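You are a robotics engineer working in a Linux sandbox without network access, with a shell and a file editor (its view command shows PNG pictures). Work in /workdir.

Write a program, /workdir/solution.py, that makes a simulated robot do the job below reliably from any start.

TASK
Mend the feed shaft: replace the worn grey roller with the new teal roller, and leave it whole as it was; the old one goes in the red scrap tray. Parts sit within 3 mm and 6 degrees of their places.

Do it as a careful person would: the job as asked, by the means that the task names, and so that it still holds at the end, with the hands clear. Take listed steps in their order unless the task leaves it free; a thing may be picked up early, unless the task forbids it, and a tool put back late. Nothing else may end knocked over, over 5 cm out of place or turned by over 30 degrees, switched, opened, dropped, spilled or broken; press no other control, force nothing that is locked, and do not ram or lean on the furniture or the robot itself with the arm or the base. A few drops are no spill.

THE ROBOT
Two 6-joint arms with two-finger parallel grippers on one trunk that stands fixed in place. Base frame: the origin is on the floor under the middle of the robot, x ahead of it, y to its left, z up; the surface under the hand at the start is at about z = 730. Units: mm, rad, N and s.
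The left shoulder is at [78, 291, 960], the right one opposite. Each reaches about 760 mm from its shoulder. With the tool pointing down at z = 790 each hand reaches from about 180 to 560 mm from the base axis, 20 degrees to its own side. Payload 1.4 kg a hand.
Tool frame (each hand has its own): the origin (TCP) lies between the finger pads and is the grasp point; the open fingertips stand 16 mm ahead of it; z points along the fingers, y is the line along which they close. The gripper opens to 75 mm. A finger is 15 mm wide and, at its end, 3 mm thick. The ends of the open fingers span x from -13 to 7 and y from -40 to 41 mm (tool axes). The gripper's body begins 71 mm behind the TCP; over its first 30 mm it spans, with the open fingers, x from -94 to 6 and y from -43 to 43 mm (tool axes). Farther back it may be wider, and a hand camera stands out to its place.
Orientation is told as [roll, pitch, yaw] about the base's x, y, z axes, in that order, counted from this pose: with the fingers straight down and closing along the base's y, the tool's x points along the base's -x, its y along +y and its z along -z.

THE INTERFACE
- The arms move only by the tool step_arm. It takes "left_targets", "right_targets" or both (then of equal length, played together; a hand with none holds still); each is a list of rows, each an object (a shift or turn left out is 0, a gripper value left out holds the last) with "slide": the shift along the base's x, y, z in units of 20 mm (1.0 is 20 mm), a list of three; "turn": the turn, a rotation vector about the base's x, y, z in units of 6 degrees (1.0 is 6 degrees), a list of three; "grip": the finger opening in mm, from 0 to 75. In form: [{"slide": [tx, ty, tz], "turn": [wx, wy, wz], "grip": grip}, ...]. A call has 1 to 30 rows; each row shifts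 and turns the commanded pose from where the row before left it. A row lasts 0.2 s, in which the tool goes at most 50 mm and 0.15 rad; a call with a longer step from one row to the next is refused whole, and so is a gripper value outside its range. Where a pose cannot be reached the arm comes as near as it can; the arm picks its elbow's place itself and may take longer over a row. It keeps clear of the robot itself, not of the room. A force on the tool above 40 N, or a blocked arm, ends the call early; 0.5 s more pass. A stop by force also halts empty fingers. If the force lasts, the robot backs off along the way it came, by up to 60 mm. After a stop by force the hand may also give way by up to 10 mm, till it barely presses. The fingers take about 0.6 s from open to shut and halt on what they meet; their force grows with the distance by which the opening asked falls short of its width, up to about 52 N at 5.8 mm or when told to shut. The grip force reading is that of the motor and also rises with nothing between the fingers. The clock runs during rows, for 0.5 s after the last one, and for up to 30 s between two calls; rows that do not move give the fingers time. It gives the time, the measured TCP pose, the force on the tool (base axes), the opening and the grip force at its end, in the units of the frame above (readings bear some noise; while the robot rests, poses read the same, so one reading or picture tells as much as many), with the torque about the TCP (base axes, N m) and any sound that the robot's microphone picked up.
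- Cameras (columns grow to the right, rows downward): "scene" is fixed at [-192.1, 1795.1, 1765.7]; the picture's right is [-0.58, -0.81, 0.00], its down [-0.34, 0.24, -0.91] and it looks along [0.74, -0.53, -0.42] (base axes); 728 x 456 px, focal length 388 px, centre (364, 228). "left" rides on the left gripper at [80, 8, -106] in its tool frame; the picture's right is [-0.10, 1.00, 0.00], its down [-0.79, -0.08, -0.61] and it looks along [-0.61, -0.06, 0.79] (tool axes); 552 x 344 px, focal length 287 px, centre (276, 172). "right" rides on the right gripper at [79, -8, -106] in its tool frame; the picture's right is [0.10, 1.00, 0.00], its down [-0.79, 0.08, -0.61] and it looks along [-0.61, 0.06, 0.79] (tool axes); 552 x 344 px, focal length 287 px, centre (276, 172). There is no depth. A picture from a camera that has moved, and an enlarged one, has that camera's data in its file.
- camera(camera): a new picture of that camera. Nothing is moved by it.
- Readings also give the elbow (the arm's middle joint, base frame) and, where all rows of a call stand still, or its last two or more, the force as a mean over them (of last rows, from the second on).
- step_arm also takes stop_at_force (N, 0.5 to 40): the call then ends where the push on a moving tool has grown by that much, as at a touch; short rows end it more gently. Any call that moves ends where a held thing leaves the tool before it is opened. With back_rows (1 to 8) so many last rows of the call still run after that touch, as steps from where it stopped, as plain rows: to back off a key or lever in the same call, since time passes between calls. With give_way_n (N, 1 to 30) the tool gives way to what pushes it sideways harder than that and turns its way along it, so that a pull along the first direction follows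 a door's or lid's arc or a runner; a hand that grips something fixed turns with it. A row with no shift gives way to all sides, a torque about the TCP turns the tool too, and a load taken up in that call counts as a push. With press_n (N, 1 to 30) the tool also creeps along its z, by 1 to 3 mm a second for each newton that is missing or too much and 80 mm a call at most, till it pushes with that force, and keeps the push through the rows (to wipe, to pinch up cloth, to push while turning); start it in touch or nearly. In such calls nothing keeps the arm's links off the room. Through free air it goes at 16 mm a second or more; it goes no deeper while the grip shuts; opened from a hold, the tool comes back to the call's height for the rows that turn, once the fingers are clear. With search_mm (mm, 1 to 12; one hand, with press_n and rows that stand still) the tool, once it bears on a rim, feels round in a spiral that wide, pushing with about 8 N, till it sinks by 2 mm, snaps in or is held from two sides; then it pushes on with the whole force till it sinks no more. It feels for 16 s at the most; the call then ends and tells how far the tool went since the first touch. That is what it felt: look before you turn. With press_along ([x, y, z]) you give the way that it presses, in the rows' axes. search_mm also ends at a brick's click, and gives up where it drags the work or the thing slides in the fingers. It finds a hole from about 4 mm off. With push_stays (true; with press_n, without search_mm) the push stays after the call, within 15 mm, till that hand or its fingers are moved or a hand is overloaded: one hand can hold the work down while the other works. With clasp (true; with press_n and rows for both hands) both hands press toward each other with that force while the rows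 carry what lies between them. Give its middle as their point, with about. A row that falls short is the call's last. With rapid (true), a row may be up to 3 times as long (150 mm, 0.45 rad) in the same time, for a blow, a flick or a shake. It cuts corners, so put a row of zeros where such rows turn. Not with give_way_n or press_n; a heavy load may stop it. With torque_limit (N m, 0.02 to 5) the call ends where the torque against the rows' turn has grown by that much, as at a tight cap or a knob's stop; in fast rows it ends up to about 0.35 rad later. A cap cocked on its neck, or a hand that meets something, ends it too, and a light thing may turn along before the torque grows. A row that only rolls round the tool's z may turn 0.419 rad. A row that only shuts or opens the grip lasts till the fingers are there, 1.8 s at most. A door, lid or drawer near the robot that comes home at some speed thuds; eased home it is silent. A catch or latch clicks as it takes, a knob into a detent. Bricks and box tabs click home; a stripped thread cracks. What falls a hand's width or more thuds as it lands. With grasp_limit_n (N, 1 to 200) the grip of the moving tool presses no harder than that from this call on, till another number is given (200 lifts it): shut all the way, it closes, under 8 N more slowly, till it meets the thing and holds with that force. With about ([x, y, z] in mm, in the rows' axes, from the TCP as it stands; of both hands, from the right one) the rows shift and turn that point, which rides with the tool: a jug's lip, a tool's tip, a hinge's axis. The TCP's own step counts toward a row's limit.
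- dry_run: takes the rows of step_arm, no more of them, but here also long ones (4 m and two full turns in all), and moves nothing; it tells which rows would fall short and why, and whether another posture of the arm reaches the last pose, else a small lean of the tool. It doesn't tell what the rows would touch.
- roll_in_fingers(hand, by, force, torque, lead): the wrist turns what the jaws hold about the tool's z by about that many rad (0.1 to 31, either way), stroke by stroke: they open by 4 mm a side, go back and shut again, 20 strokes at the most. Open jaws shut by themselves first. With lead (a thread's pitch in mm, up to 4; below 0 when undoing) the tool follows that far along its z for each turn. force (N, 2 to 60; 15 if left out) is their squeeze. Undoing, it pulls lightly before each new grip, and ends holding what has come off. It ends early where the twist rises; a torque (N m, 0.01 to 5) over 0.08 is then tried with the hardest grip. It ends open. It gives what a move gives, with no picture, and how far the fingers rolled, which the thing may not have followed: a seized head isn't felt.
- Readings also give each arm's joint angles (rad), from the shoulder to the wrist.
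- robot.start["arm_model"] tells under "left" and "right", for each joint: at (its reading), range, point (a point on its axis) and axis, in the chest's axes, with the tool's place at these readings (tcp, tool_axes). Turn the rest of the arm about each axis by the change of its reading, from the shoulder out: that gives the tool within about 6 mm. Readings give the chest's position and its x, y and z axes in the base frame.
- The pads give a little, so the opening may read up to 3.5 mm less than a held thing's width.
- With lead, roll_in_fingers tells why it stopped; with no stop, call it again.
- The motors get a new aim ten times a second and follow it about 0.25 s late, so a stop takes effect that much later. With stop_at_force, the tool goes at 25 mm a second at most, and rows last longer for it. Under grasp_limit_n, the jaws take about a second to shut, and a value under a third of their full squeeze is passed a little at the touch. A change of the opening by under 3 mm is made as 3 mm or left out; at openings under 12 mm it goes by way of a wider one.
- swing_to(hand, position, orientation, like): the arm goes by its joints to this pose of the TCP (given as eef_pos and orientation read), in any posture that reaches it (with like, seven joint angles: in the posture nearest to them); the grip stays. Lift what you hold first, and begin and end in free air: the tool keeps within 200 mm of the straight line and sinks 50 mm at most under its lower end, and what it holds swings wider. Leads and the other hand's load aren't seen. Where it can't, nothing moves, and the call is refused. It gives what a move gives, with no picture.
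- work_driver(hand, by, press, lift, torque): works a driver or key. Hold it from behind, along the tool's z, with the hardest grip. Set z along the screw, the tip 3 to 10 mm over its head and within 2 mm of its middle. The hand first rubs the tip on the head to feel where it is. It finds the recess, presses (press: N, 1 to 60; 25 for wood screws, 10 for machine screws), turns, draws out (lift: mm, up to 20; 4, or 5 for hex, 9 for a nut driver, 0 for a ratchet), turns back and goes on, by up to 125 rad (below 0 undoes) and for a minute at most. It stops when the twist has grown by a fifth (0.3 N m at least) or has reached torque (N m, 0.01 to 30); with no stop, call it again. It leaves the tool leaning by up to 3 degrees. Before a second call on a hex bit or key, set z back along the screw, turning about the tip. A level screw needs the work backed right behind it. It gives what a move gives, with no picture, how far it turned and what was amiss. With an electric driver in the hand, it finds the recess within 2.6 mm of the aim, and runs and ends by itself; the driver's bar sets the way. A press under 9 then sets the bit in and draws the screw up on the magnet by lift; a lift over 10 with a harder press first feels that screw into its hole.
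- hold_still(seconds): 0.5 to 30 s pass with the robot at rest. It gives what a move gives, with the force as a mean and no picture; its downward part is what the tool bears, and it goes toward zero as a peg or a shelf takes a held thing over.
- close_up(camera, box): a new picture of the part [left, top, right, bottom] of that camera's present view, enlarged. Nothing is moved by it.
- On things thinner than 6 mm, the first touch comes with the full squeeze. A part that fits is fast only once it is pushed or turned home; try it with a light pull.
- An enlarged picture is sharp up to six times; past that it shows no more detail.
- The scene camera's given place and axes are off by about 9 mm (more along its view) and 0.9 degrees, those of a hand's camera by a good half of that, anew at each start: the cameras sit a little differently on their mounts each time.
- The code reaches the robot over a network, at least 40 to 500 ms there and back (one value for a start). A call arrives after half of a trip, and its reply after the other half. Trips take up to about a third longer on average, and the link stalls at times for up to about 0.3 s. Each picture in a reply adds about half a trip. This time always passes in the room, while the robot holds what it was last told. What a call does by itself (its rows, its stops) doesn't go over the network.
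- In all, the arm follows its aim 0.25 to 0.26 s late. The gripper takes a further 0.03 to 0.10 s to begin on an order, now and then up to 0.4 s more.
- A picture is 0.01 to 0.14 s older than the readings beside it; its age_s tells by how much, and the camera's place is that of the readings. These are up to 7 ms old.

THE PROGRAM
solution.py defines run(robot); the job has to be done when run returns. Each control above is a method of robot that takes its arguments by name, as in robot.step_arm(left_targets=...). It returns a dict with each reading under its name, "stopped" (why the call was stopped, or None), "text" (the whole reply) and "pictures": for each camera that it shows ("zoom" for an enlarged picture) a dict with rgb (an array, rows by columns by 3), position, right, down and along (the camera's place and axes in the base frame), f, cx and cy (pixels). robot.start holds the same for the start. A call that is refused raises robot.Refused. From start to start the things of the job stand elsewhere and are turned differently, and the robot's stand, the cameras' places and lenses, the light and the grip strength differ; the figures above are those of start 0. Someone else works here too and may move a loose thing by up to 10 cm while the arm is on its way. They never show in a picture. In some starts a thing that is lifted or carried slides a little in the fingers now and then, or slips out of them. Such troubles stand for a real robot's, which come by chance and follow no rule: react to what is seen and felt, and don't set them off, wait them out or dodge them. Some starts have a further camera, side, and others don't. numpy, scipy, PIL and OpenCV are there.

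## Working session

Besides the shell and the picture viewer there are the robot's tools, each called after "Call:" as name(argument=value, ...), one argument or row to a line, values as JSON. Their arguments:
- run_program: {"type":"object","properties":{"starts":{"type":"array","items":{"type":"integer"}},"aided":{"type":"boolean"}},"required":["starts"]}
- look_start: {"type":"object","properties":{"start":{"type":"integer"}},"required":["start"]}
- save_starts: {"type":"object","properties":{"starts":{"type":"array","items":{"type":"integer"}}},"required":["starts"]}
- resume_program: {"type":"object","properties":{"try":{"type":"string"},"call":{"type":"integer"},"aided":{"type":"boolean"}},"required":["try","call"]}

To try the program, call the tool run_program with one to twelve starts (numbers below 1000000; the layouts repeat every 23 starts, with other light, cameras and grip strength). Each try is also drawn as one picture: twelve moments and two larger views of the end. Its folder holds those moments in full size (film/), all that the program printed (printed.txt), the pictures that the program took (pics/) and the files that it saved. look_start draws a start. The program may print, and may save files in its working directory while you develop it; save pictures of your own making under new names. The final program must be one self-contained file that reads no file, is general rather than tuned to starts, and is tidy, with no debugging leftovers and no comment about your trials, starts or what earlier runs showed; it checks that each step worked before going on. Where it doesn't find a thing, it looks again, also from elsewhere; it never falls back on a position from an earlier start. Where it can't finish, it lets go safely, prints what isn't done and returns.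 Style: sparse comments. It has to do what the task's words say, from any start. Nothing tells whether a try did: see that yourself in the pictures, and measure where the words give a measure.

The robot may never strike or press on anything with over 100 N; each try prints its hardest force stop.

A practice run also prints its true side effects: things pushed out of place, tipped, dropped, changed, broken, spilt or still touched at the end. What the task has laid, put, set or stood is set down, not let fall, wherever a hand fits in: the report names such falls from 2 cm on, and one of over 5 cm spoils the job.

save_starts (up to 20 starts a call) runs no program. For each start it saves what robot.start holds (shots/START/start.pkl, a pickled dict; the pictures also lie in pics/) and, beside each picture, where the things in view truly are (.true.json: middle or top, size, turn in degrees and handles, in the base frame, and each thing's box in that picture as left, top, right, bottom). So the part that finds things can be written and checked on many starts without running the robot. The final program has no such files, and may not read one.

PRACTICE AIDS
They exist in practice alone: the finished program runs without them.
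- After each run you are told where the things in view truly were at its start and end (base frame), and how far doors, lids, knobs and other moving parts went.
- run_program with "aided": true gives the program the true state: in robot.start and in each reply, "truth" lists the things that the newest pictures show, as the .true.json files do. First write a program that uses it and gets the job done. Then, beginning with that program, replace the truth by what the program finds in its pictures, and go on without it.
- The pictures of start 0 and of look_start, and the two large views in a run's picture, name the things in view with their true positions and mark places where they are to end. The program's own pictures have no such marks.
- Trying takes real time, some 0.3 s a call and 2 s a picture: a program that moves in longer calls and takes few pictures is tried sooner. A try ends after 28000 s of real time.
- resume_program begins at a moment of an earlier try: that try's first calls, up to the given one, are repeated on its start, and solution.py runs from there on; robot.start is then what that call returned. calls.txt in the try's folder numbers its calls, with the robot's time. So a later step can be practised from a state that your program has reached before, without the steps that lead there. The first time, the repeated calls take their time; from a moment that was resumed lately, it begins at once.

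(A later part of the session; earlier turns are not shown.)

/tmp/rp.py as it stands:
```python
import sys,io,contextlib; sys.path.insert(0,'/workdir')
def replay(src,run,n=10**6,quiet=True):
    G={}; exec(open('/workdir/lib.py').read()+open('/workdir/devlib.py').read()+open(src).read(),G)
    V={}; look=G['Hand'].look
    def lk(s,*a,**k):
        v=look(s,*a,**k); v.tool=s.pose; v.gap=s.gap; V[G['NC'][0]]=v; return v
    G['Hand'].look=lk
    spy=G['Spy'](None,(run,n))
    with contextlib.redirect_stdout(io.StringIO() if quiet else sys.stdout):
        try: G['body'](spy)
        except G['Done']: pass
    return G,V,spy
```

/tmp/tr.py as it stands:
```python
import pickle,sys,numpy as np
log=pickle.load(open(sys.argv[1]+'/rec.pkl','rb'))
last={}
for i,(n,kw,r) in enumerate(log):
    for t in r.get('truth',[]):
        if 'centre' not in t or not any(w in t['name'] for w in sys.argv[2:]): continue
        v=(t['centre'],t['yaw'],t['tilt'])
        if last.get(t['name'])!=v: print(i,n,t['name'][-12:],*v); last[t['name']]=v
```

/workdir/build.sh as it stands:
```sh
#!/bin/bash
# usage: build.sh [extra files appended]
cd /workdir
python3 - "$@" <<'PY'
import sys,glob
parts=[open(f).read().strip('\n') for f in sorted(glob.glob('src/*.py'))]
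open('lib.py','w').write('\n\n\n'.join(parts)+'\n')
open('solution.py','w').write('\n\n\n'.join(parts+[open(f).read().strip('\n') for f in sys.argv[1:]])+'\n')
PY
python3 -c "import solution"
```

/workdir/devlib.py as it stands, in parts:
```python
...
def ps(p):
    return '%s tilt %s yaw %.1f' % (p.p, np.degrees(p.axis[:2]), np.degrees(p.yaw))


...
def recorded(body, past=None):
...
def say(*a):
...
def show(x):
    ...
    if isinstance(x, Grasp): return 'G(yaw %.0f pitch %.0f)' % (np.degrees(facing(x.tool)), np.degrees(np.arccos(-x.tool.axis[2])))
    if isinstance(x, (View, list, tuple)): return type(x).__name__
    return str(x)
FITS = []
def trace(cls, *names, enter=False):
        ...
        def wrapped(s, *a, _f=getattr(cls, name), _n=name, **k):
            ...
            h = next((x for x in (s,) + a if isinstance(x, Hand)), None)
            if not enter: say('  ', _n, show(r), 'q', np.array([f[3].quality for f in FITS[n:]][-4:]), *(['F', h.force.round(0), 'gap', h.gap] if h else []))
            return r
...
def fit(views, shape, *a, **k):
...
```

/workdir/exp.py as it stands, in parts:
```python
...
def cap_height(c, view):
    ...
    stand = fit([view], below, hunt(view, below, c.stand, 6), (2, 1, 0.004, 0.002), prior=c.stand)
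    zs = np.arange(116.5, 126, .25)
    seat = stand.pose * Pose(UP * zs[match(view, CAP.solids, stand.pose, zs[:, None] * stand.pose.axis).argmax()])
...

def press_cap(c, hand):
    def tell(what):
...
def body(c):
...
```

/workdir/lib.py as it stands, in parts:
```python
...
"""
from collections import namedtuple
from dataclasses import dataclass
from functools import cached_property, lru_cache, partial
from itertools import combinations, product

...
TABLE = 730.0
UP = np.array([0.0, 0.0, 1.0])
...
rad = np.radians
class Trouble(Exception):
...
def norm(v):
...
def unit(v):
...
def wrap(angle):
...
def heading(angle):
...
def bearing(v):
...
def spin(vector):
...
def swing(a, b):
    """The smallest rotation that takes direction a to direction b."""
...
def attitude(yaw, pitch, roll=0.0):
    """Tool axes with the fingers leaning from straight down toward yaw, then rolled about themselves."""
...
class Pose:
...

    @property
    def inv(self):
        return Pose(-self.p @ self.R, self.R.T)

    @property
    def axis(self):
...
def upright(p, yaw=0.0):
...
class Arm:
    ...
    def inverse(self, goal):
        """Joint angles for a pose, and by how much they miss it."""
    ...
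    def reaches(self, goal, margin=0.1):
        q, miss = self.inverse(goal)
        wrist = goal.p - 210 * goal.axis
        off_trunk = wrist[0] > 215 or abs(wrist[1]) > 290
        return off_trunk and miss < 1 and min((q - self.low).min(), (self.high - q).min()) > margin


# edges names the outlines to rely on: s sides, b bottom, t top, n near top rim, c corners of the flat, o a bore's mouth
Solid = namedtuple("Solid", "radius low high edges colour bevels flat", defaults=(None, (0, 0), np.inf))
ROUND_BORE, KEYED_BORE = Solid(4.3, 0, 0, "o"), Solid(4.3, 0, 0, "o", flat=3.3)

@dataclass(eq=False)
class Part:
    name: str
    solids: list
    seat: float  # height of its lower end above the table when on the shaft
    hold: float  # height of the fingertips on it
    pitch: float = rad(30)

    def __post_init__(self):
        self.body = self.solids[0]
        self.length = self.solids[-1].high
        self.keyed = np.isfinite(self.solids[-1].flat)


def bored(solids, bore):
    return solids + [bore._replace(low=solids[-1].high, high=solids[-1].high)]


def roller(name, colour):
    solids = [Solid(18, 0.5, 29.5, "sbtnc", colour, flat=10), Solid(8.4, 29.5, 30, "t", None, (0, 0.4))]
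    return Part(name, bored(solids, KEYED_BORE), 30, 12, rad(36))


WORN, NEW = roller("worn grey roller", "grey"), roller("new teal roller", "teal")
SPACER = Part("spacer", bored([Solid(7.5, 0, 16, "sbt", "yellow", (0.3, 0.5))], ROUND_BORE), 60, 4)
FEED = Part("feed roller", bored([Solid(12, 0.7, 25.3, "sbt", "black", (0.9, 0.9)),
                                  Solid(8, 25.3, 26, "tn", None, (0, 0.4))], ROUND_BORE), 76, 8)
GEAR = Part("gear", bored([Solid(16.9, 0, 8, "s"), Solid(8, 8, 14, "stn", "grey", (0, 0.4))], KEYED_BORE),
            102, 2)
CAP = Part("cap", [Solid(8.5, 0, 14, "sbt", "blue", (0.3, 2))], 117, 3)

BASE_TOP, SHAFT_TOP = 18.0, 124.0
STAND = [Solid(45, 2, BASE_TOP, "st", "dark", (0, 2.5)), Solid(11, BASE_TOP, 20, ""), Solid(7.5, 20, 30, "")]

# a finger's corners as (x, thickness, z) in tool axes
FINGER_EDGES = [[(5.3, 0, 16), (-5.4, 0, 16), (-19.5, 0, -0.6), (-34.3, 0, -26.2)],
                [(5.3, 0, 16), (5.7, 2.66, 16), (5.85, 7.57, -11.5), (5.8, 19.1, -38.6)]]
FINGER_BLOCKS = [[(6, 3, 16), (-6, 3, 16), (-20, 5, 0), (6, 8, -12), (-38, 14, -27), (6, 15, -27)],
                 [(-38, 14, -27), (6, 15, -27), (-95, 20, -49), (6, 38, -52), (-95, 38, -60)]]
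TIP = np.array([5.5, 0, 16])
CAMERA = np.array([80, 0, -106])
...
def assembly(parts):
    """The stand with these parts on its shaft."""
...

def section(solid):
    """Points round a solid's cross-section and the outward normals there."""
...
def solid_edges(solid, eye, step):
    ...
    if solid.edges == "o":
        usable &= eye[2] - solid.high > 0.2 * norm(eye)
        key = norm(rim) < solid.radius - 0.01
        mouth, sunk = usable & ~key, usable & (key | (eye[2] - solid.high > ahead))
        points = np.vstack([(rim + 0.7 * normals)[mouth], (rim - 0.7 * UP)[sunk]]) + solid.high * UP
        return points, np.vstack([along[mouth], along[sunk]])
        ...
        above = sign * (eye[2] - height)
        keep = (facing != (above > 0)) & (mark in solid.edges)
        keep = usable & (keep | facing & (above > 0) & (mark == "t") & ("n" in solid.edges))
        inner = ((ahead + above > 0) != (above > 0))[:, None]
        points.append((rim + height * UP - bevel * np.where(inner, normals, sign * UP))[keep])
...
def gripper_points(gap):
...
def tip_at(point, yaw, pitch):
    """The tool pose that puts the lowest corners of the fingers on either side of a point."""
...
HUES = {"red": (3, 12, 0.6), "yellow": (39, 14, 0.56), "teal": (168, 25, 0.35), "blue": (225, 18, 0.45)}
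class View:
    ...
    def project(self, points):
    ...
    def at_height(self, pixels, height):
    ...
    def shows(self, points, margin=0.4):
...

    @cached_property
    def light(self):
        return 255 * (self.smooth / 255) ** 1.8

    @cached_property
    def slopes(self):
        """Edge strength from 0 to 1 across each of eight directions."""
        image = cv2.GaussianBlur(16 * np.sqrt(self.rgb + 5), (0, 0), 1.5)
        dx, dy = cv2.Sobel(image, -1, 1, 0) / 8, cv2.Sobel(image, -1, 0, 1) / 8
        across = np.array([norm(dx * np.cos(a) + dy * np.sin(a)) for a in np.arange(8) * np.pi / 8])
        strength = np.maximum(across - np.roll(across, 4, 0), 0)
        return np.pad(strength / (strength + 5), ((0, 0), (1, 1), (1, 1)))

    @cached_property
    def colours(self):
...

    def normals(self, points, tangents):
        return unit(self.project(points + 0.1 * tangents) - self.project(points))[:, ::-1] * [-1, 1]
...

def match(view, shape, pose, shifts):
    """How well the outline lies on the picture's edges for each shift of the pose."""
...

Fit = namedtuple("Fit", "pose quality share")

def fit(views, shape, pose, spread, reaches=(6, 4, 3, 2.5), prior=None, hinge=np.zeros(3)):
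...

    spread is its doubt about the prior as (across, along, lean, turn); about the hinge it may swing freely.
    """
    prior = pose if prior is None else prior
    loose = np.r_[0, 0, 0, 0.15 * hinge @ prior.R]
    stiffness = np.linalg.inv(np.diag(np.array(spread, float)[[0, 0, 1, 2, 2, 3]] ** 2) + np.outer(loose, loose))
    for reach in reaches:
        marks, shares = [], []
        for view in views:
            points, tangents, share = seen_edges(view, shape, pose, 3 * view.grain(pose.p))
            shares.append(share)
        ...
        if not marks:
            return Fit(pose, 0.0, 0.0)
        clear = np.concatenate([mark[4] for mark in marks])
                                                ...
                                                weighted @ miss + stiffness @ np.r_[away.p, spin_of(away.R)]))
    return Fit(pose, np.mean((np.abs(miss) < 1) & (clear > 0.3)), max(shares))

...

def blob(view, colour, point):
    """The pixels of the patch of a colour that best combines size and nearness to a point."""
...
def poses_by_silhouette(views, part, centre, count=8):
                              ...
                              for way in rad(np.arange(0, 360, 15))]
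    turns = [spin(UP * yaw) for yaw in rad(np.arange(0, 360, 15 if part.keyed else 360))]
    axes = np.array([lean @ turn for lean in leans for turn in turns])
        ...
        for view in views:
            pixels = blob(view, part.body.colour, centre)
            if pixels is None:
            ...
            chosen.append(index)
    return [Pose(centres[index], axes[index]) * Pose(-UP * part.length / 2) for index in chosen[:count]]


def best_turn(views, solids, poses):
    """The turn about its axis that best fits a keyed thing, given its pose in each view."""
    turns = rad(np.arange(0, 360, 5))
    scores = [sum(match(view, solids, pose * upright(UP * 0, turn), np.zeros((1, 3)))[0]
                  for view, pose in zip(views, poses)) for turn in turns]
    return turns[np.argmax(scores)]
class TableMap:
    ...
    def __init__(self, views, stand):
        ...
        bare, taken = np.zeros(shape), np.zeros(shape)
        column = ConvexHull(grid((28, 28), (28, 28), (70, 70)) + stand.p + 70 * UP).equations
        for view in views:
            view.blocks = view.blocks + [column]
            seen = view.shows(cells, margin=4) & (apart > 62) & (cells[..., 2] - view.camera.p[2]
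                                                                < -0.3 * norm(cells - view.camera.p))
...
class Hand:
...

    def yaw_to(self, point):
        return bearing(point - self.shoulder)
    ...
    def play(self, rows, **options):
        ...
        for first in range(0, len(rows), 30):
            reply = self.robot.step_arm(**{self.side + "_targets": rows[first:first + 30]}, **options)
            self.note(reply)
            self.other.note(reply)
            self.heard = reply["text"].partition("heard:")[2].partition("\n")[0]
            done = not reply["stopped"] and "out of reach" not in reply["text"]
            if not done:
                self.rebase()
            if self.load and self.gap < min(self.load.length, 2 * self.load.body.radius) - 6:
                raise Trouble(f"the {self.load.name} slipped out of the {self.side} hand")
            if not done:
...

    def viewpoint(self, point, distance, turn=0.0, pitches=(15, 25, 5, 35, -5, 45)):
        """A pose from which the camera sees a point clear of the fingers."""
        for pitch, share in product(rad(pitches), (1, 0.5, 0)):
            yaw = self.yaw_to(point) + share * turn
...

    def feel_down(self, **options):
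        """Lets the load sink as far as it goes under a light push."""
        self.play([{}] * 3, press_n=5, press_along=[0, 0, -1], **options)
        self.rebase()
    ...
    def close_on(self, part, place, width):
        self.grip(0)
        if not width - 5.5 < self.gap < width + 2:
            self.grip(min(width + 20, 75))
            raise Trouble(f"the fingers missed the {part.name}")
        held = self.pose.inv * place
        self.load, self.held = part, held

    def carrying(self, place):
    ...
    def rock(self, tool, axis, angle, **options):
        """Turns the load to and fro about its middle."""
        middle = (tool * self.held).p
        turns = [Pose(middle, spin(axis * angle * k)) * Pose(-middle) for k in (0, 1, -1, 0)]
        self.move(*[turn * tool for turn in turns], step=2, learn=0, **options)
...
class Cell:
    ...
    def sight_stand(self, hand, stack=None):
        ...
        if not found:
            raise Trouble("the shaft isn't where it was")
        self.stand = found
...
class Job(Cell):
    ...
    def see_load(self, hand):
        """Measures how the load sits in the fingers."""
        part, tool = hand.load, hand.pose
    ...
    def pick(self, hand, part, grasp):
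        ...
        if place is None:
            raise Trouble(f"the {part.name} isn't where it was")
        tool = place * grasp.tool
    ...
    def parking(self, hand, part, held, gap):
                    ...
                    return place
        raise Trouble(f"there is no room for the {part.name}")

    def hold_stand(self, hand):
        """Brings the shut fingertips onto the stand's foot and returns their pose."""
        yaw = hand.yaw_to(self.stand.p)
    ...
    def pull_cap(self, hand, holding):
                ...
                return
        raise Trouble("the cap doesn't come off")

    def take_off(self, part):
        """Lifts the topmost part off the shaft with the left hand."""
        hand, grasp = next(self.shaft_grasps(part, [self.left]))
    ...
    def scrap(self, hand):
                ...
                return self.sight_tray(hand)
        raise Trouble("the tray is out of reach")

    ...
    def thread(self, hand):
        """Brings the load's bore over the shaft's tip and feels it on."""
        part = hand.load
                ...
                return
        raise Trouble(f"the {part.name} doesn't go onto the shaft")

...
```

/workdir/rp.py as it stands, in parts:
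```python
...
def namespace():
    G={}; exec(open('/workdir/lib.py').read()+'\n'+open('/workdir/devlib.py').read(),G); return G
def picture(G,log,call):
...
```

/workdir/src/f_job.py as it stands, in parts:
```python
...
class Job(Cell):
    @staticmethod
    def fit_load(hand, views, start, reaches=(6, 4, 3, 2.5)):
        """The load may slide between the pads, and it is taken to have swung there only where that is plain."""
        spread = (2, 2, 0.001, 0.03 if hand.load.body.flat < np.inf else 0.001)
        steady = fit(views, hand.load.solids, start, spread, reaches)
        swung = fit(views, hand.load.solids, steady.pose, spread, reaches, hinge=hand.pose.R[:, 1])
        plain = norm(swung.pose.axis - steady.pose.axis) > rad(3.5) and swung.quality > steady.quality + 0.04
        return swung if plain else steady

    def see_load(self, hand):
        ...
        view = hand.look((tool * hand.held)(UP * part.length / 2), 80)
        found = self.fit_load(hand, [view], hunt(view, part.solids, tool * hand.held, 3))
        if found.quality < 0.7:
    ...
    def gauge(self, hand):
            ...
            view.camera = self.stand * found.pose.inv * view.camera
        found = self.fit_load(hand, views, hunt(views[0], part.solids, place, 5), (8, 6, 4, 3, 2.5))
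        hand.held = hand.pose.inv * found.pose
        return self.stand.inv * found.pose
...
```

```bash
cd /workdir && python3 /tmp/tr.py runs/035_start1 cap stand | tail -24 | head -14| cut -c1-70; python3 rp.py runs/035_start1 332:2 336:2 340:2,3 344:2 c5 x0.45
```

```text
78 step_arm etaining cap [399.0, -19.0, 737.0] -25.0 0
207 step_arm  shaft stand [482.0, 21.0, 792.0] -79.0 0
322 step_arm etaining cap [399.0, -18.0, 737.0] -27.0 0
323 step_arm etaining cap [397.0, -16.0, 775.0] -27.0 1
325 step_arm etaining cap [483.0, 19.0, 879.0] -82.0 1
327 step_arm etaining cap [483.0, 19.0, 878.0] -82.0 1
330 step_arm etaining cap [484.0, 18.0, 866.0] -83.0 1
332 close_up etaining cap [484.0, 18.0, 866.0] -82.0 1
333 step_arm etaining cap [484.0, 20.0, 869.0] -82.0 1
334 step_arm etaining cap [480.0, 23.0, 862.0] -82.0 1
337 step_arm etaining cap [483.0, 21.0, 872.0] -83.0 0
338 step_arm etaining cap [483.0, 21.0, 868.0] -83.0 0
341 step_arm etaining cap [485.0, 21.0, 872.0] -83.0 7
342 step_arm etaining cap [483.0, 21.0, 863.0] -83.0 7
332 [474.62  20.74 857.32] tilt [-0.35 -1.07] yaw -169.8 q 0.88 share 0.86
336 [470.7   25.43 853.38] tilt [ 0.1  -1.35] yaw -169.9 q 0.72 share 0.86
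340 [473.9   23.35 859.58] tilt [-0.39  0.04] yaw -170.1 q 0.75 share 0.73
340 [474.18  23.08 860.29] tilt [-5.87  4.62] yaw -170.0 q 0.79 share 0.69
344 [473.77  24.4  854.98] tilt [-0.34  0.13] yaw -170.2 q 0.80 share 0.72
```

View /workdir/v/a.png

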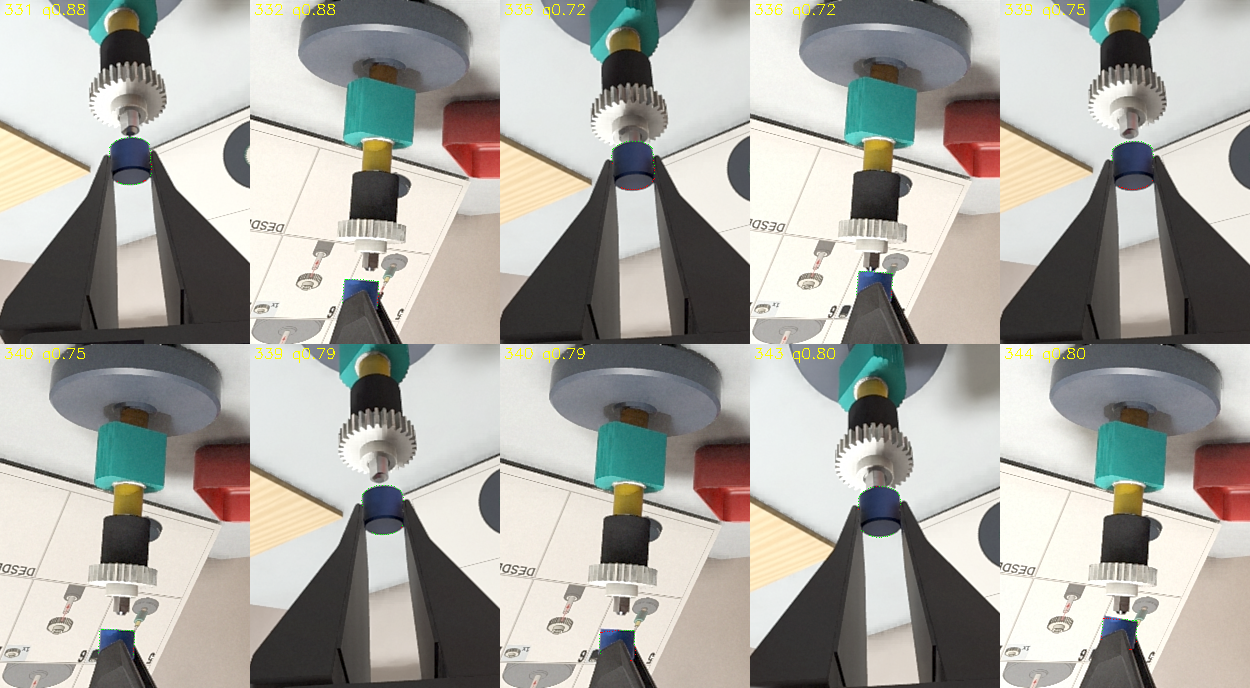

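```bash
cd /workdir && python3 - <<'E'
s=open('src/f_job.py').read()
s=s.replace('''    def fit_load(hand, views, start, reaches=(6, 4, 3, 2.5)):
        """The load may slide between the pads, and it is taken to have swung there only where that is plain."""
        spread = (2, 2, 0.001, 0.03 if hand.load.body.flat < np.inf else 0.001)
        steady = fit(views, hand.load.solids, start, spread, reaches)
        swung = fit(views, hand.load.solids, steady.pose, spread, reaches, hinge=hand.pose.R[:, 1])
        plain = norm(swung.pose.axis - steady.pose.axis) > rad(3.5) and swung.quality > steady.quality + 0.04
''','''    def fit_load(hand, view, start):
        """The load may slide between the pads, and it is taken to have swung there only where that is plain."""
        spread = (3, 3, 0.001, 0.03 if hand.load.body.flat < np.inf else 0.001)
        steady = fit([view], hand.load.solids, start, spread)
        swung = fit([view], hand.load.solids, steady.pose, spread, hinge=hand.pose.R[:, 1])
        plain = norm(swung.pose.axis - steady.pose.axis) > rad(4) and swung.quality > steady.quality + 0.08
''').replace("self.fit_load(hand, [view], ","self.fit_load(hand, view, ")
s=s.replace('''        found = self.fit_load(hand, views, hunt(views[0], part.solids, place, 5), (8, 6, 4, 3, 2.5))
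''','''        found = fit(views, part.solids, hunt(views[0], part.solids, place, 5), (3, 3, 0.001, 0.001), (8, 6, 4, 3, 2.5))
''')
open('src/f_job.py','w').write(s)
s=open('exp.py').read()
a=s.index("    zs = np.arange"); b=s.index("def press_cap")
s=s[:a]+'''    zs = np.arange(113, 126, .1); way = unit((view.camera.p - stand.pose.p) * [1, 1, 0])
    px = view.project(np.array([stand.pose(z * UP) + 8.5 * way for z in zs]))
    blue = view.sample(view.smooth, px); b = (blue[:, 2] - blue[:, 0]) / (blue.sum(1) + 1)
    return round(float(zs[np.argmax(b > b.max() / 2)]), 1)


'''+s[b:]
open('exp.py','w').write(s)
E
./build.sh devlib.py exp.py
```

```text
(no output)
```

Call:
resume_program(
  try="033_start1",
  call=324,
  aided=true,
)

```text
start 1: the program ran to its end; ended at 622 s after 48 calls; force stops 0; side effects: fs cap is still touched; picture: runs/036_start1/film.png
truly, at the start (base frame, mm): feed shaft stand middle [480.0, 20.0, 792.0], turned -81.0 degrees; new teal roller middle [491.0, -262.0, 754.0], turned -4.0 degrees; drive gear middle [480.0, 20.0, 839.0], turned -81.0 degrees; retaining cap middle [480.0, 20.0, 854.0], turned -81.0 degrees; worn grey roller middle [484.0, 20.0, 775.0], turned -81.0 degrees; scrap top [521.0, 194.0, 734.0], turned -125.0 degrees; red scrap tray middle [521.0, 194.0, 746.0], turned -125.0 degrees; roller board middle [546.0, -271.0, 734.0], turned -97.0 degrees
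truly, at the end (base frame, mm): feed shaft stand middle [481.0, 21.0, 792.0], turned -79.0 degrees; bronze bush middle [481.0, 20.0, 755.0], turned -80.0 degrees; new teal roller middle [485.0, 21.0, 775.0], turned -81.0 degrees; shaft spacer middle [481.0, 20.0, 798.0], turned -81.0 degrees; feed roller middle [481.0, 20.0, 819.0], turned -81.0 degrees; drive gear middle [481.0, 20.0, 839.0], turned -83.0 degrees; retaining cap middle [482.0, 21.0, 854.0], turned -82.0 degrees; worn grey roller middle [520.0, 200.0, 749.0], turned -10.0 degrees; scrap top [522.0, 194.0, 734.0], turned -125.0 degrees; red scrap tray middle [522.0, 194.0, 746.0], turned -125.0 degrees; roller board middle [546.0, -271.0, 734.0], turned -97.0 degrees; feed shaft leaflet middle [779.0, 92.0, 863.0], turned -97.0 degrees
[324] put_on L
[328]    sight_stand View q [0.78] F [-0. -0.  2.] gap 74.9
[329]    see_load True q [0.93 0.95] F [-0.  1.  1.] gap 15.7
[332]    gauge <[ -1.34   3.93 129.65] tilt [0.77 0.94] yaw 0.2> q [0.81 0.77 0.72] F [-2.  0.  1.] gap 15.7
[336]    gauge <[  1.3   -1.8  125.69] tilt [-0.1   0.96] yaw 0.0> q [0.79 0.79 0.68] F [ 4. -2.  0.] gap 15.7
[340]    gauge <[ -1.18   0.37 131.86] tilt [ 0.41 -0.01] yaw -0.1> q [0.83 0.78 0.73] F [-0.  1.  1.] gap 15.7
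  ! 341 the left tool went since the first touch: [-0.7, -0.2, -4.5] 
[343]    gauge <[  0.09   0.15 116.4 ] tilt [-0.21  0.01] yaw 0.6> q [0.89 0.81 0.6 ] F [0. 0. 8.] gap 15.7
[344] start z 868.7 [0.  0.3 8.3] 118.7 ([482.0, 21.0, 855.0], -82.0, 1)
[346] push 5 z 867.4 [-1.6  1.3 12.7] 118.5 ([482.0, 21.0, 855.0], -83.0, 1)
[348]   relax z 868.7 [-0.5 -0.1  7.3] 118.6 ([482.0, 21.0, 855.0], -83.0, 1)
[350]   pull z 870.5 [-3.8  2.5 -0.6] 119.0 ([482.0, 21.0, 855.0], -83.0, 1)
[352] push 9 z 866.2 [-5.8  3.5 17. ] 118.5 ([482.0, 20.0, 855.0], -83.0, 1)
[354]   relax z 868.7 [-5.9  4.6  4.2] 118.6 ([482.0, 21.0, 855.0], -83.0, 1)
[356]   pull z 870.3 [-1.6  1.   0.3] 118.8 ([482.0, 21.0, 855.0], -83.0, 1)
[358] push 14 z 864.8 [-6.1  3.7 23.1] 118.3 ([482.0, 20.0, 855.0], -83.0, 1)
[360]   relax z 869.3 [-0.6 -0.4  7. ] 118.7 ([482.0, 21.0, 855.0], -83.0, 1)
[362]   pull z 870.8 [ 0.3  0.2 -1.2] 119.0 ([482.0, 21.0, 856.0], -83.0, 1)
  ! 363 heard: snap 
[364] push 20 z 859.0 [-3.9  3.2 25.8] 117.4 ([482.0, 21.0, 854.0], -82.0, 1)
[366]   relax z 867.8 [-5.7  3.4  2.9] 117.5 ([482.0, 21.0, 854.0], -82.0, 1)
[368]   pull z 869.1 [-1.5  0.4 -2.1] 117.5 ([482.0, 21.0, 854.0], -82.0, 1)
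[370]   pull 5 z 870.2 [-3.   1.4 -6.6] 117.4 ([483.0, 21.0, 854.0], -82.0, 1)
[372]   pull 8 z 870.8 [ 3.3 -2.1 -4.4] 117.5 ([482.0, 21.0, 854.0], -82.0, 1)
[372] END Done() ['put_on', 'press_cap']
[372] cpu 7
```

```bash
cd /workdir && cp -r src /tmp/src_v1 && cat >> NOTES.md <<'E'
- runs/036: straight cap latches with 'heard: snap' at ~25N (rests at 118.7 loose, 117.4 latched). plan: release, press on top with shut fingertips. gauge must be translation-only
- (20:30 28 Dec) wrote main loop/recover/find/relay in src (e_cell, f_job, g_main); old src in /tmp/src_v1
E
python3 - <<'E'
def edit(path, *pairs):
    s=open(path).read()
    for a,b in pairs:
        assert s.count(a)==1,(path,a,s.count(a)); s=s.replace(a,b)
    open(path,'w').write(s)
def between(path,a,b,new):
    s=open(path).read(); i=s.index(a); j=s.index(b,i) if b else len(s); open(path,'w').write(s[:i]+new+s[j:])

edit('src/a_base.py',('''        q, miss = self.inverse(goal)
        wrist = goal.p - 210 * goal.axis
        off_trunk = wrist[0] > 215 or abs(wrist[1]) > 290
        return off_trunk and miss < 1 and''','''        wrist = goal.p - 210 * goal.axis
        if wrist[0] < 215 and abs(wrist[1]) < 290 or norm((wrist - self.points[0])[:2]) > 530:
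            return False
        q, miss = self.inverse(goal)
        return miss < 1 and'''),
("from functools import cached_property, lru_cache, partial\n","from functools import cached_property, lru_cache, partial\n"),
("from itertools import combinations, product","from itertools import combinations, islice, product"),
("from collections import namedtuple\n","from collections import namedtuple\nfrom copy import copy\n"))

between('src/b_shapes.py','@dataclass(eq=False)','BASE_TOP, SHAFT_TOP','''@dataclass(eq=False)
class Part:
    name: str
    solids: list
    seat: float  # height of its lower end above the table when on the shaft
    hold: float  # height of the fingertips on it
    pitch: float = rad(30)
    reversible: bool = True

    def __post_init__(self):
        self.body = self.solids[0]
        self.colour = next(solid.colour for solid in self.solids if solid.colour)
        self.length = max(solid.high for solid in self.solids)
        self.middle = UP * self.length / 2
        self.flatted = self.body.flat < self.body.radius
        self.keyed = any(solid.flat < solid.radius for solid in self.solids)

    @cached_property
    def corners(self):
        return np.vstack([section(solid)[0][::5] + z * UP for solid in self.solids for z in (solid.low, solid.high)])

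    def resting(self, point, axes):
        """Its pose when it touches a level surface with its middle above a point of it."""
        return Pose(point - np.r_[(axes @ self.middle)[:2], (self.corners @ axes[2]).min()], axes)

    def rests(self):
        """The ways in which it can be turned when it lies still."""
        turns = [spin(UP * yaw) for yaw in rad(np.arange(0, 360, 15))]
        ends = [np.eye(3)] + [spin([np.pi, 0, 0])] * (not self.reversible)
        sides = [spin([0, -np.pi / 2, 0])] + [spin([0, np.pi / 2, 0])] * self.flatted
        return (turns if self.flatted else ends) + [turn @ side for side in sides for turn in turns]


def bored(solids, bore):
    return solids + [bore, bore._replace(low=solids[-1].high, high=solids[-1].high)]


def roller(name, colour):
    solids = [Solid(18, 0.5, 29.5, "sbtnc", colour, flat=10), Solid(8.4, 29.5, 30, "t", None, (0, 0.4))]
    return Part(name, bored(solids, KEYED_BORE), 30, 11, rad(36))


WORN, NEW = roller("worn grey roller", "grey"), roller("new teal roller", "teal")
SPACER = Part("spacer", bored([Solid(7.5, 0, 16, "sbt", "yellow", (0.3, 0.5))], ROUND_BORE), 60, 4)
FEED = Part("feed roller", bored([Solid(12, 0.7, 25.3, "sbt", "black", (0.9, 0.9)),
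                                  Solid(8, 25.3, 26, "tn", None, (0, 0.4))], ROUND_BORE), 76, 8)
GEAR = Part("gear", bored([Solid(16.9, 0, 8, "s"), Solid(8, 8, 14, "stn", "grey", (0, 0.4))], KEYED_BORE),
            102, 2, reversible=False)
CAP = Part("cap", [Solid(8.5, 0, 14, "sbtn", "blue", (0.3, 2)), ROUND_BORE], 117, 3, reversible=False)
MENDED = [NEW, SPACER, FEED, GEAR, CAP]

''')
edit('src/b_shapes.py',('''        usable &= eye[2] - solid.high > 0.2 * norm(eye)
''','''        out = UP if solid.high else -UP
        above = eye @ out - solid.high
        usable &= above > 0.2 * norm(eye)
'''),("(key | (eye[2] - solid.high > ahead))","(key | (above > ahead))"),("(rim - 0.7 * UP)[sunk]","(rim - 0.7 * out)[sunk]"),
('''        keep = (facing != (above > 0)) & (mark in solid.edges)
        keep = usable & (keep | facing & (above > 0) & (mark == "t") & ("n" in solid.edges))
''','''        keep = usable & (mark in solid.edges) & ((facing != (above > 0)) | (above > 0) & ("n" in solid.edges))
'''),("n near top rim","n near rim of an end"),
('''def section(solid):''','''def unkeyed(solids):
    """The same solids without the outlines that depend on their turn."""
    return [solid._replace(edges="") if solid.flat < solid.radius else solid for solid in solids]


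@lru_cache(None)
def section(solid):'''))

edit('src/c_sight.py',('"pose quality share")','"pose quality share count")'),
('''    spread is its doubt about the prior as (across, along, lean, turn); about the hinge it may swing freely.
''','''    spread is its doubt about the prior as (level, height, lean, turn); about the hinge it may swing freely.
'''),
('''    loose = np.r_[0, 0, 0, 0.15 * hinge @ prior.R]
    stiffness = np.linalg.inv(np.diag(np.array(spread, float)[[0, 0, 1, 2, 2, 3]] ** 2) + np.outer(loose, loose))
''','''    doubts = np.vstack([np.diag(np.array(spread, float)[[0, 0, 1, 2, 2, 3]]), np.r_[0, 0, 0, 0.15 * hinge]])
    doubts = doubts @ np.kron(np.eye(2), prior.R)
    stiffness = np.linalg.inv(doubts.T @ doubts)
'''),("Fit(pose, 0.0, 0.0)","Fit(pose, 0.0, 0.0, 0)"),("(clear > 0.3)), max(shares))","(clear > 0.3)), max(shares), len(miss))"),
("for yaw in rad(np.arange(0, 360, 15 if part.keyed else 360))]","for yaw in rad(np.arange(0, 360, 15 if part.flatted else 360))]"),
("blob(view, part.body.colour, centre)","blob(view, part.colour, centre)"),
("* Pose(-UP * part.length / 2) for","* Pose(-part.middle) for"),
('''    def normals(self, points, tangents):''','''    @cached_property
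    def oddness(self):
        """How much each pixel stands out from the surface round it, from 0 to 1."""
        around = cv2.medianBlur(self.rgb.astype(np.uint8), 71)
        return np.tanh(2 * norm(np.log((self.smooth + 12) / (around + 12.0)))).astype(np.float32)

    def shifted(self, shift):
        view = copy(self)
        view.camera = self.camera + shift
        view.blocks = [np.c_[planes[:, :3], planes[:, 3] - planes[:, :3] @ shift] for planes in self.blocks]
        return view

    def normals(self, points, tangents):'''),
('''def blob(view, colour, point):''','''def likely_places(views, part, cells, weights, count=5):
    """The cells of a level grid, 3 mm apart, where the views agree that something like the part lies."""
    maps = []
    for view in views:
        signs = view.sample(view.oddness * view.colours[part.colour], view.project(cells))
        signs = cv2.GaussianBlur(signs, (0, 0), part.body.radius / 6)
        maps.append(np.ma.array(signs, mask=~view.shows(cells, margin=3)))
    maps = np.ma.array(maps)
    scores = (np.ma.median(maps, 0) * np.where(maps.count(0) > 1, 1, 0.4)).filled(0) * weights
    places = []
    while len(places) < count and scores.max() > 0.02:
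        places.append(cells.reshape(-1, 3)[scores.argmax()])
        scores[norm(cells - places[-1]) < 32] = 0
    return places


def blob(view, colour, point):'''),
('''def best_turn(''','''def agree(views, part, poses, lean):
    """Fits one pose to several views, each of which has placed the part a little differently."""
    middles = np.array([fit([view], part.solids, pose, (6, 3, 0.02, 0.1)).pose(part.middle)
                        for view, pose in zip(views, poses)])
    rays = unit(middles - [view.camera.p for view in views])
    across = np.eye(3) - rays[:, :, None] * rays[:, None]
    middle = np.linalg.solve(across.sum(0) + 0.01 * np.eye(3),
                             np.einsum("nij,nj->i", across, middles) + 0.01 * middles.mean(0))
    misses = np.einsum("nij,nj->ni", across, middle - middles)
    views = [view.shifted(miss) for view, miss in zip(views, misses)]
    found = fit(views, part.solids, Pose(middle, poses[0].R) * Pose(-part.middle), (3, 3, lean, 0.15))
    shares = [colour_share(view, part.solids, found.pose)[0] for view in views]
    return found if norm(misses).max() < 4 and np.mean(shares) > 0.45 else None


def recognise(views, part, point):
    """The pose of a part that lies near a point in any way, or None."""
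    guesses = []
    for axes in part.rests():
        poses = [hunt(view, part.solids, Pose(point, axes) * Pose(-part.middle), 20) for view in views]
        guesses.append((sum(match(view, part.solids, pose)[0] for view, pose in zip(views, poses)), poses))
    fits = [(agree(views, part, poses, 0.003), 0.25) for _, poses in sorted(guesses, key=lambda g: -g[0])[:8]]
    if part.colour != "grey":
        for pose in poses_by_silhouette(views, part, point):
            fits.append((agree(views, part, [hunt(view, part.solids, pose, 3) for view in views], 0.15), 0.33))
    fits = [(found.count * (found.quality - doubt), found.pose) for found, doubt in fits if found and found.quality > 0.42]
    return max(fits, key=lambda item: item[0])[1] if fits else None


def best_turn('''),
("def match(view, shape, pose, shifts):","def match(view, shape, pose, shifts=np.zeros((1, 3))):"),
("pose * upright(UP * 0, turn), np.zeros((1, 3)))[0]\n                  for view","pose * upright(UP * 0, turn))[0] for view"),
('''        column = ConvexHull(grid((28, 28), (28, 28), (70, 70)) + stand.p + 70 * UP).equations
        for view in views:
            view.blocks = view.blocks + [column]
''','''        for view in views:
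'''))

edit('src/d_hand.py',
('''            reply = self.robot.step_arm(**{self.side + "_targets": rows[first:first + 30]}, **options)
''','''            try:
                reply = self.robot.step_arm(**{self.side + "_targets": rows[first:first + 30]}, **options)
            except self.robot.Refused as refusal:
                self.rebase()
                raise Trouble(f"a move was refused: {refusal}") from None
'''),
("            if self.load and self.gap < min(self.load.length, 2 * self.load.body.radius) - 6:\n","            if self.lost_load:\n"),
('''    def yaw_to(self, point):''','''    @property
    def lost_load(self):
        return self.load and self.gap < 6

    def yaw_to(self, point):'''),
('''        if not width - 5.5 < self.gap < width + 2:''','''        if not min(width, part.body.radius + part.body.flat) - 4.5 < self.gap < 2 * part.body.radius + 2:'''),
('''        held = self.pose.inv * place
        self.load, self.held = part, held
''','''        self.load, self.held = part, self.pose.inv * place
'''),
("pitches=(15, 25, 5, 35, -5, 45)):",'''pitches=(15, 25, 5, -5, 35, -15)):'''),
("product(rad(pitches), (1, 0.5, 0)):","product((1, 0.5, 0), rad(pitches)):"),("for pitch, share in product","for share, pitch in product"),
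("        middle = (tool * self.held).p\n","        middle = (tool * self.held).p\n"))
E
cat > src/e_cell.py <<'E'
class Cell:
    """What is known of the table, and the ways to find it out."""

    def __init__(self, robot):
        self.hands = self.left, self.right = Hand(robot, "left"), Hand(robot, "right")
        self.left.other, self.right.other = self.right, self.left
        self.stand = self.tray = self.table = None
        self.stack = [WORN] + MENDED[1:]
        self.places, self.last_seen = {}, {}
        self.setbacks = 0

    @property
    def variation(self):
        """From -1 to 1, another after each setback, so that a second look is from elsewhere."""
        return np.sin(2.4 * self.setbacks)

    def seat(self, part, height=None):
        return self.stand * Pose(UP * (part.seat if height is None else height))

    def scan(self):
        """Pictures of the whole table, as (hand, shot)."""
        scans = []
        for hand in self.hands:
            hand.other.withdraw()
            side = np.sign(hand.shoulder[1])
            for yaw, pitch in ((15, 3), (25, 28), (-15, 20)):
                place = [290, side * (190 + 50 * self.variation), TABLE + 260]
                hand.travel(Pose(place, attitude(rad(-side * yaw), rad(pitch))))
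                scans.append((hand, hand.shoot()))
        return scans

    def past_stand(self, view):
        """The view, told that the stand hides what lies behind it."""
        view.blocks.append(ConvexHull(grid((22, 22), (22, 22), (68, 68)) + self.stand.p + 68 * UP).equations)
        return view

    def survey(self):
        scans = self.scan()
        middle, reach = np.array([500, 0, TABLE]), (210, 360)
        for place in search([hand.view(shot) for hand, shot in scans], unkeyed(assembly(self.stack)), middle, reach):
            sightings = self.calibrate(place)
            if sightings:
                break
        else:
            raise Trouble("the feed shaft wasn't found")
        close = [hand.view(shot) for hand, shot, _ in sightings]
        self.turn_stand(close, [hand.drift(shot.q) * shot.read * stand for hand, shot, stand in sightings])
        views = [self.past_stand(hand.view(shot)) for hand, shot in scans]
        self.table = TableMap(views + [self.past_stand(view) for view in close], self.stand)
        self.tray = self.tray_in(views, middle)
        for point in self.candidates(views, NEW)[:1]:
            self.last_seen[NEW] = point

    def calibrate(self, place):
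        """Looks at the stand from several sides and calibrates both arms on it."""
        shape, sightings = unkeyed(assembly(self.stack)), []
        for hand in self.hands:
            hand.other.withdraw()
            shots, stand = [], Pose(place)
            for pitch, turn, back, height in ((8, 0, 130, 170), (29, 29, 110, 120), (46, 0, 130, 90),
                                              (29, -29, 110, 120), (29, 0, 90, 130)):
                yaw = hand.yaw_to(stand.p) + rad(turn + 10 * self.variation)
                goal = Pose(stand.p + height * UP - back * heading(yaw), attitude(yaw, rad(pitch)))
                if not hand.arm.reaches(goal, 0.05):
                    continue
                hand.move(goal) if shots else hand.travel(goal)
                shot = hand.shoot(stand(60 * UP), 210)
                found = track(hand.view(shot), shape, stand, 25 if shots else 55, (30, 30, 0.1, 0.01), 0.06)
                if found:
                    shots.append(shot)
                    stand = found
                elif not shots:
                    break
            if len(shots) < 3:
                return None
            hand.calibrate_mount(shots)
            for shot in shots:
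                found = track(hand.view(shot), shape, stand, 25, (30, 30, 0.1, 0.01), 0.06)
                sightings += [(hand, shot, shot.read.inv * found)] if found else []
        place, error = calibrate_joints(self.hands, sightings, place)
        if error > 1.5:
            raise Trouble("the views of the shaft don't agree")
        self.stand = Pose(place)
        return sightings

    def turn_stand(self, views, poses):
        """Finds which way the shaft's flat faces from the flat of the roller on it."""
        shape = assembly(self.stack)
        poses = [Pose(pose.p, swing(UP, pose.axis)) for pose in poses]
        turn = best_turn(views, [s if s.radius > s.flat > 5 else s._replace(edges="") for s in shape], poses)
        fits = [fit([view], shape, pose * upright(UP * 0, turn), (3, 3, 0.02, 0.2)) for view, pose in zip(views, poses)]
        self.stand = upright(self.stand.p, turn + np.median([wrap(found.pose.yaw - turn) for found in fits]))

    def face(self, hand, point, turn=0.0, distance=330):
        """Brings the hand's camera to bear on a point from above, if it can."""
        pose = hand.viewpoint(point, distance, rad(turn + 12 * self.variation))
        if pose is not None:
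            hand.other.withdraw()
            hand.travel(pose)
        return pose is not None

    def sight_stand(self, hand):
        """Updates the stand's pose from a new picture, which it returns."""
        view = hand.look(self.stand(62 * UP), 175)
        found = track(view, assembly(self.stack), upright([*self.stand.p[:2], TABLE], self.stand.yaw), 10,
                      (5, 3, 0.01, 0.001))
        if not found:
            raise Trouble("the shaft isn't where it was")
        self.stand = found
        return view

    def seated(self, view, part):
        solids = [solid for solid in part.solids if solid.edges != "o"]
        found = fit([view], solids, self.seat(part), (0.5, 1.5, 0.001, 0.05))
        near = norm(found.pose.p - self.seat(part).p) < 3
        return near and found.quality > 0.4 and colour_share(view, solids, found.pose)[0] > 0.5

    def find_stand(self):
        """Finds the stand again, and whether a missing part has come down its shaft."""
        hand, shape, old = self.left, unkeyed(assembly(self.stack)), np.r_[self.stand.p[:2], TABLE]
        views, poses = [], []
        for turn in (25, -25):
            self.face(hand, self.stand(70 * UP), turn, 290)
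            places = [self.stand.p] if poses else [old] + search([hand.look()], shape, old, (120, 120), 2)
            for place in places:
                view = hand.look(place + 62 * UP, 190)
                found = track(view, shape, upright(place, self.stand.yaw), 12, (10, 2, 0.01, 0.001))
                if found:
                    self.stand, views, poses = found, views + [view], poses + [found]
                    break
        if not poses:
            raise Trouble("the feed shaft wasn't found again")
        if self.stack and norm(self.stand.p - old) > 8:
            self.turn_stand(views, poses)
        for part in [MENDED[len(self.stack):][0], WORN][:1 if self.stack else 2] if len(self.stack) < 5 else []:
            if self.is_lost(part) and self.seated(views[-1], part):
                self.stack.append(part)

    def is_lost(self, part):
        return part not in [*self.stack, *self.places, self.left.load, self.right.load]

    @staticmethod
    def tray_in(views, near):
        """The middle of the scrap tray, from the view that shows it most completely."""
        best = (0.35, None)
        for view in views:
            pixels = blob(view, "red", near)
            if pixels is not None:
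                points = view.at_height(pixels, TABLE + 20)[:, :2].astype(np.float32)
                centre, sides, _ = cv2.minAreaRect(points)
                best = min(best, (np.abs(np.array(sides) / 128 - 1).max(), np.r_[centre, TABLE + 4]), key=lambda b: b[0])
        return best[1]

    def find_tray(self, hand):
        tray = self.tray
        for _ in range(3):
            if tray is None:
                tray = self.tray_in([owner.view(shot) for owner, shot in self.scan()], self.stand.p)
            if tray is not None and self.face(hand, tray, distance=380):
                expected, tray = tray, self.tray_in([hand.look()], tray)
                if tray is not None and norm(tray - expected) < 25:
                    self.tray = tray
                    return
        raise Trouble("the scrap tray wasn't found")

    def candidates(self, views, part):
        """Where the part may lie, the likeliest first."""
        cells = (grid((210, 3), (510, 3), (0, 1)) + [self.stand.p[0] - 60, 0, TABLE]).reshape(141, -1, 3)
        weights = 1.0 * (norm(cells - self.stand.p) > (30 if part.colour in HUES else 50))
        for other, place in self.places.items():
            weights *= norm((cells - place(other.middle))[..., :2]) > other.body.radius + 8
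        if part in self.last_seen:
            weights /= 1 + (norm((cells - self.last_seen[part])[..., :2]) / 130) ** 2
        return likely_places(views, part, cells + (part.middle + 2 * UP), weights)

    def inspect(self, part, point):
        """Notes the part's pose if two views show it near the point."""
        views = []
        for hand in sorted(self.hands, key=lambda hand: norm(hand.shoulder - point)):
            for turn in (-30, 30):
                if len(views) < 2 and self.face(hand, point, turn):
                    view = self.past_stand(hand.look(point, 110))
                    views += [view] if view.shows(point[None])[0] else []
        found = recognise(views, part, point) if len(views) == 2 else None
        if found is None or not -12 < (found(part.corners)[:, 2] - TABLE).min() < 26:
            return False
        if part.keyed and not part.flatted and found.axis[2] > 0.9:
            view = hand.look(found(part.middle), 50)
            found = track(view, unkeyed(part.solids), found, 5, (3, 1, 0.001, 0.001)) or found
            found = found * upright(0 * UP, best_turn([view], part.solids, [found]))
        self.places[part] = found
        return True

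    def find(self, part):
        """Looks for a part where it was last seen, then all over the table."""
        if part in self.last_seen and self.inspect(part, self.last_seen[part]):
            return
        views = [self.past_stand(hand.view(shot)) for hand, shot in self.scan()]
        if not any(self.inspect(part, point) for point in self.candidates(views, part)):
            raise Trouble(f"the {part.name} wasn't found")

    def lose(self, part, point):
        self.places.pop(part, None)
        self.last_seen[part] = np.r_[point[:2], TABLE + 4] + part.middle
E
cat > src/f_plan.py <<'E'
OPENING = 20  # how much wider than a part the fingers open

# the tool's pose in the part's frame, the part's width there, and a penalty for being off square
Grasp = namedtuple("Grasp", "tool width skew")


def grasps(part):
    """The ways of holding an upright part by its sides."""
    radius, flat = part.body.radius, part.body.flat

    def grasp(yaw, width, centre=0.0, skew=0.0):
        return Grasp(tip_at([centre, 0, part.hold] - 3 * heading(yaw), yaw, part.pitch), width, skew)

    if not part.flatted:
        return [grasp(yaw, 2 * radius) for yaw in rad(np.arange(0, 360, 10))]
    return ([grasp(rad(end + skew), 2 * radius, skew=rad(abs(skew)) / 4)
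             for end in (0, 180) for skew in (-22, -11, 0, 11, 22)]
            + [grasp(rad(yaw), radius + flat, (flat - radius) / 2) for yaw in (-90, 90)])


def loose_grasps(part, place):
    """The ways of taking a part by its sides however it lies, with the fingertips just clear of the surface."""
    floor = place(part.corners)[:, 2].min()
    lean = bearing(place.axis if abs(place.axis[2]) < 0.99 else place.R[:, 0])
    for yaw, pitch in product(lean + rad(np.arange(0, 360, 10)), rad([52, 45, 36, 25, 10, -10, -25])):
        axes = attitude(yaw, pitch)
        across = axes[:, 1] @ place.R
        if abs(across[2]) < 0.1:
            extent = section(part.body)[0] @ across
            middle = place(across * (extent.max() + extent.min()) / 2 + UP * (part.body.low + part.body.high) / 2)
            tool = Pose(middle - 9 * axes[:, 2], axes)
            tool += UP * max(floor + 2.5 - tool([TIP, TIP * [-1, 1, 1]])[:, 2].min(), 0)
            on_corner = part.flatted and 0.38 < abs(across[0]) < 0.99
            yield Grasp(place.inv * tool, np.ptp(extent), 3 * abs(across[2]) + 0.6 * on_corner)


def release_pitches(part, held):
    """Tool pitches at which to let go of a part, as (cost, pitch): where it ends upright, or else on its side."""
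    level = np.arctan2(-held.axis[0], -held.axis[2])
    ends = [(0, level, 25)] + [(0, level + np.pi, 25)] * part.reversible
    options = set()
    for cost, best, leeway in ends + [(2, level + k * np.pi / 2, 7 if part is GEAR else 18) for k in (-1, 1)]:
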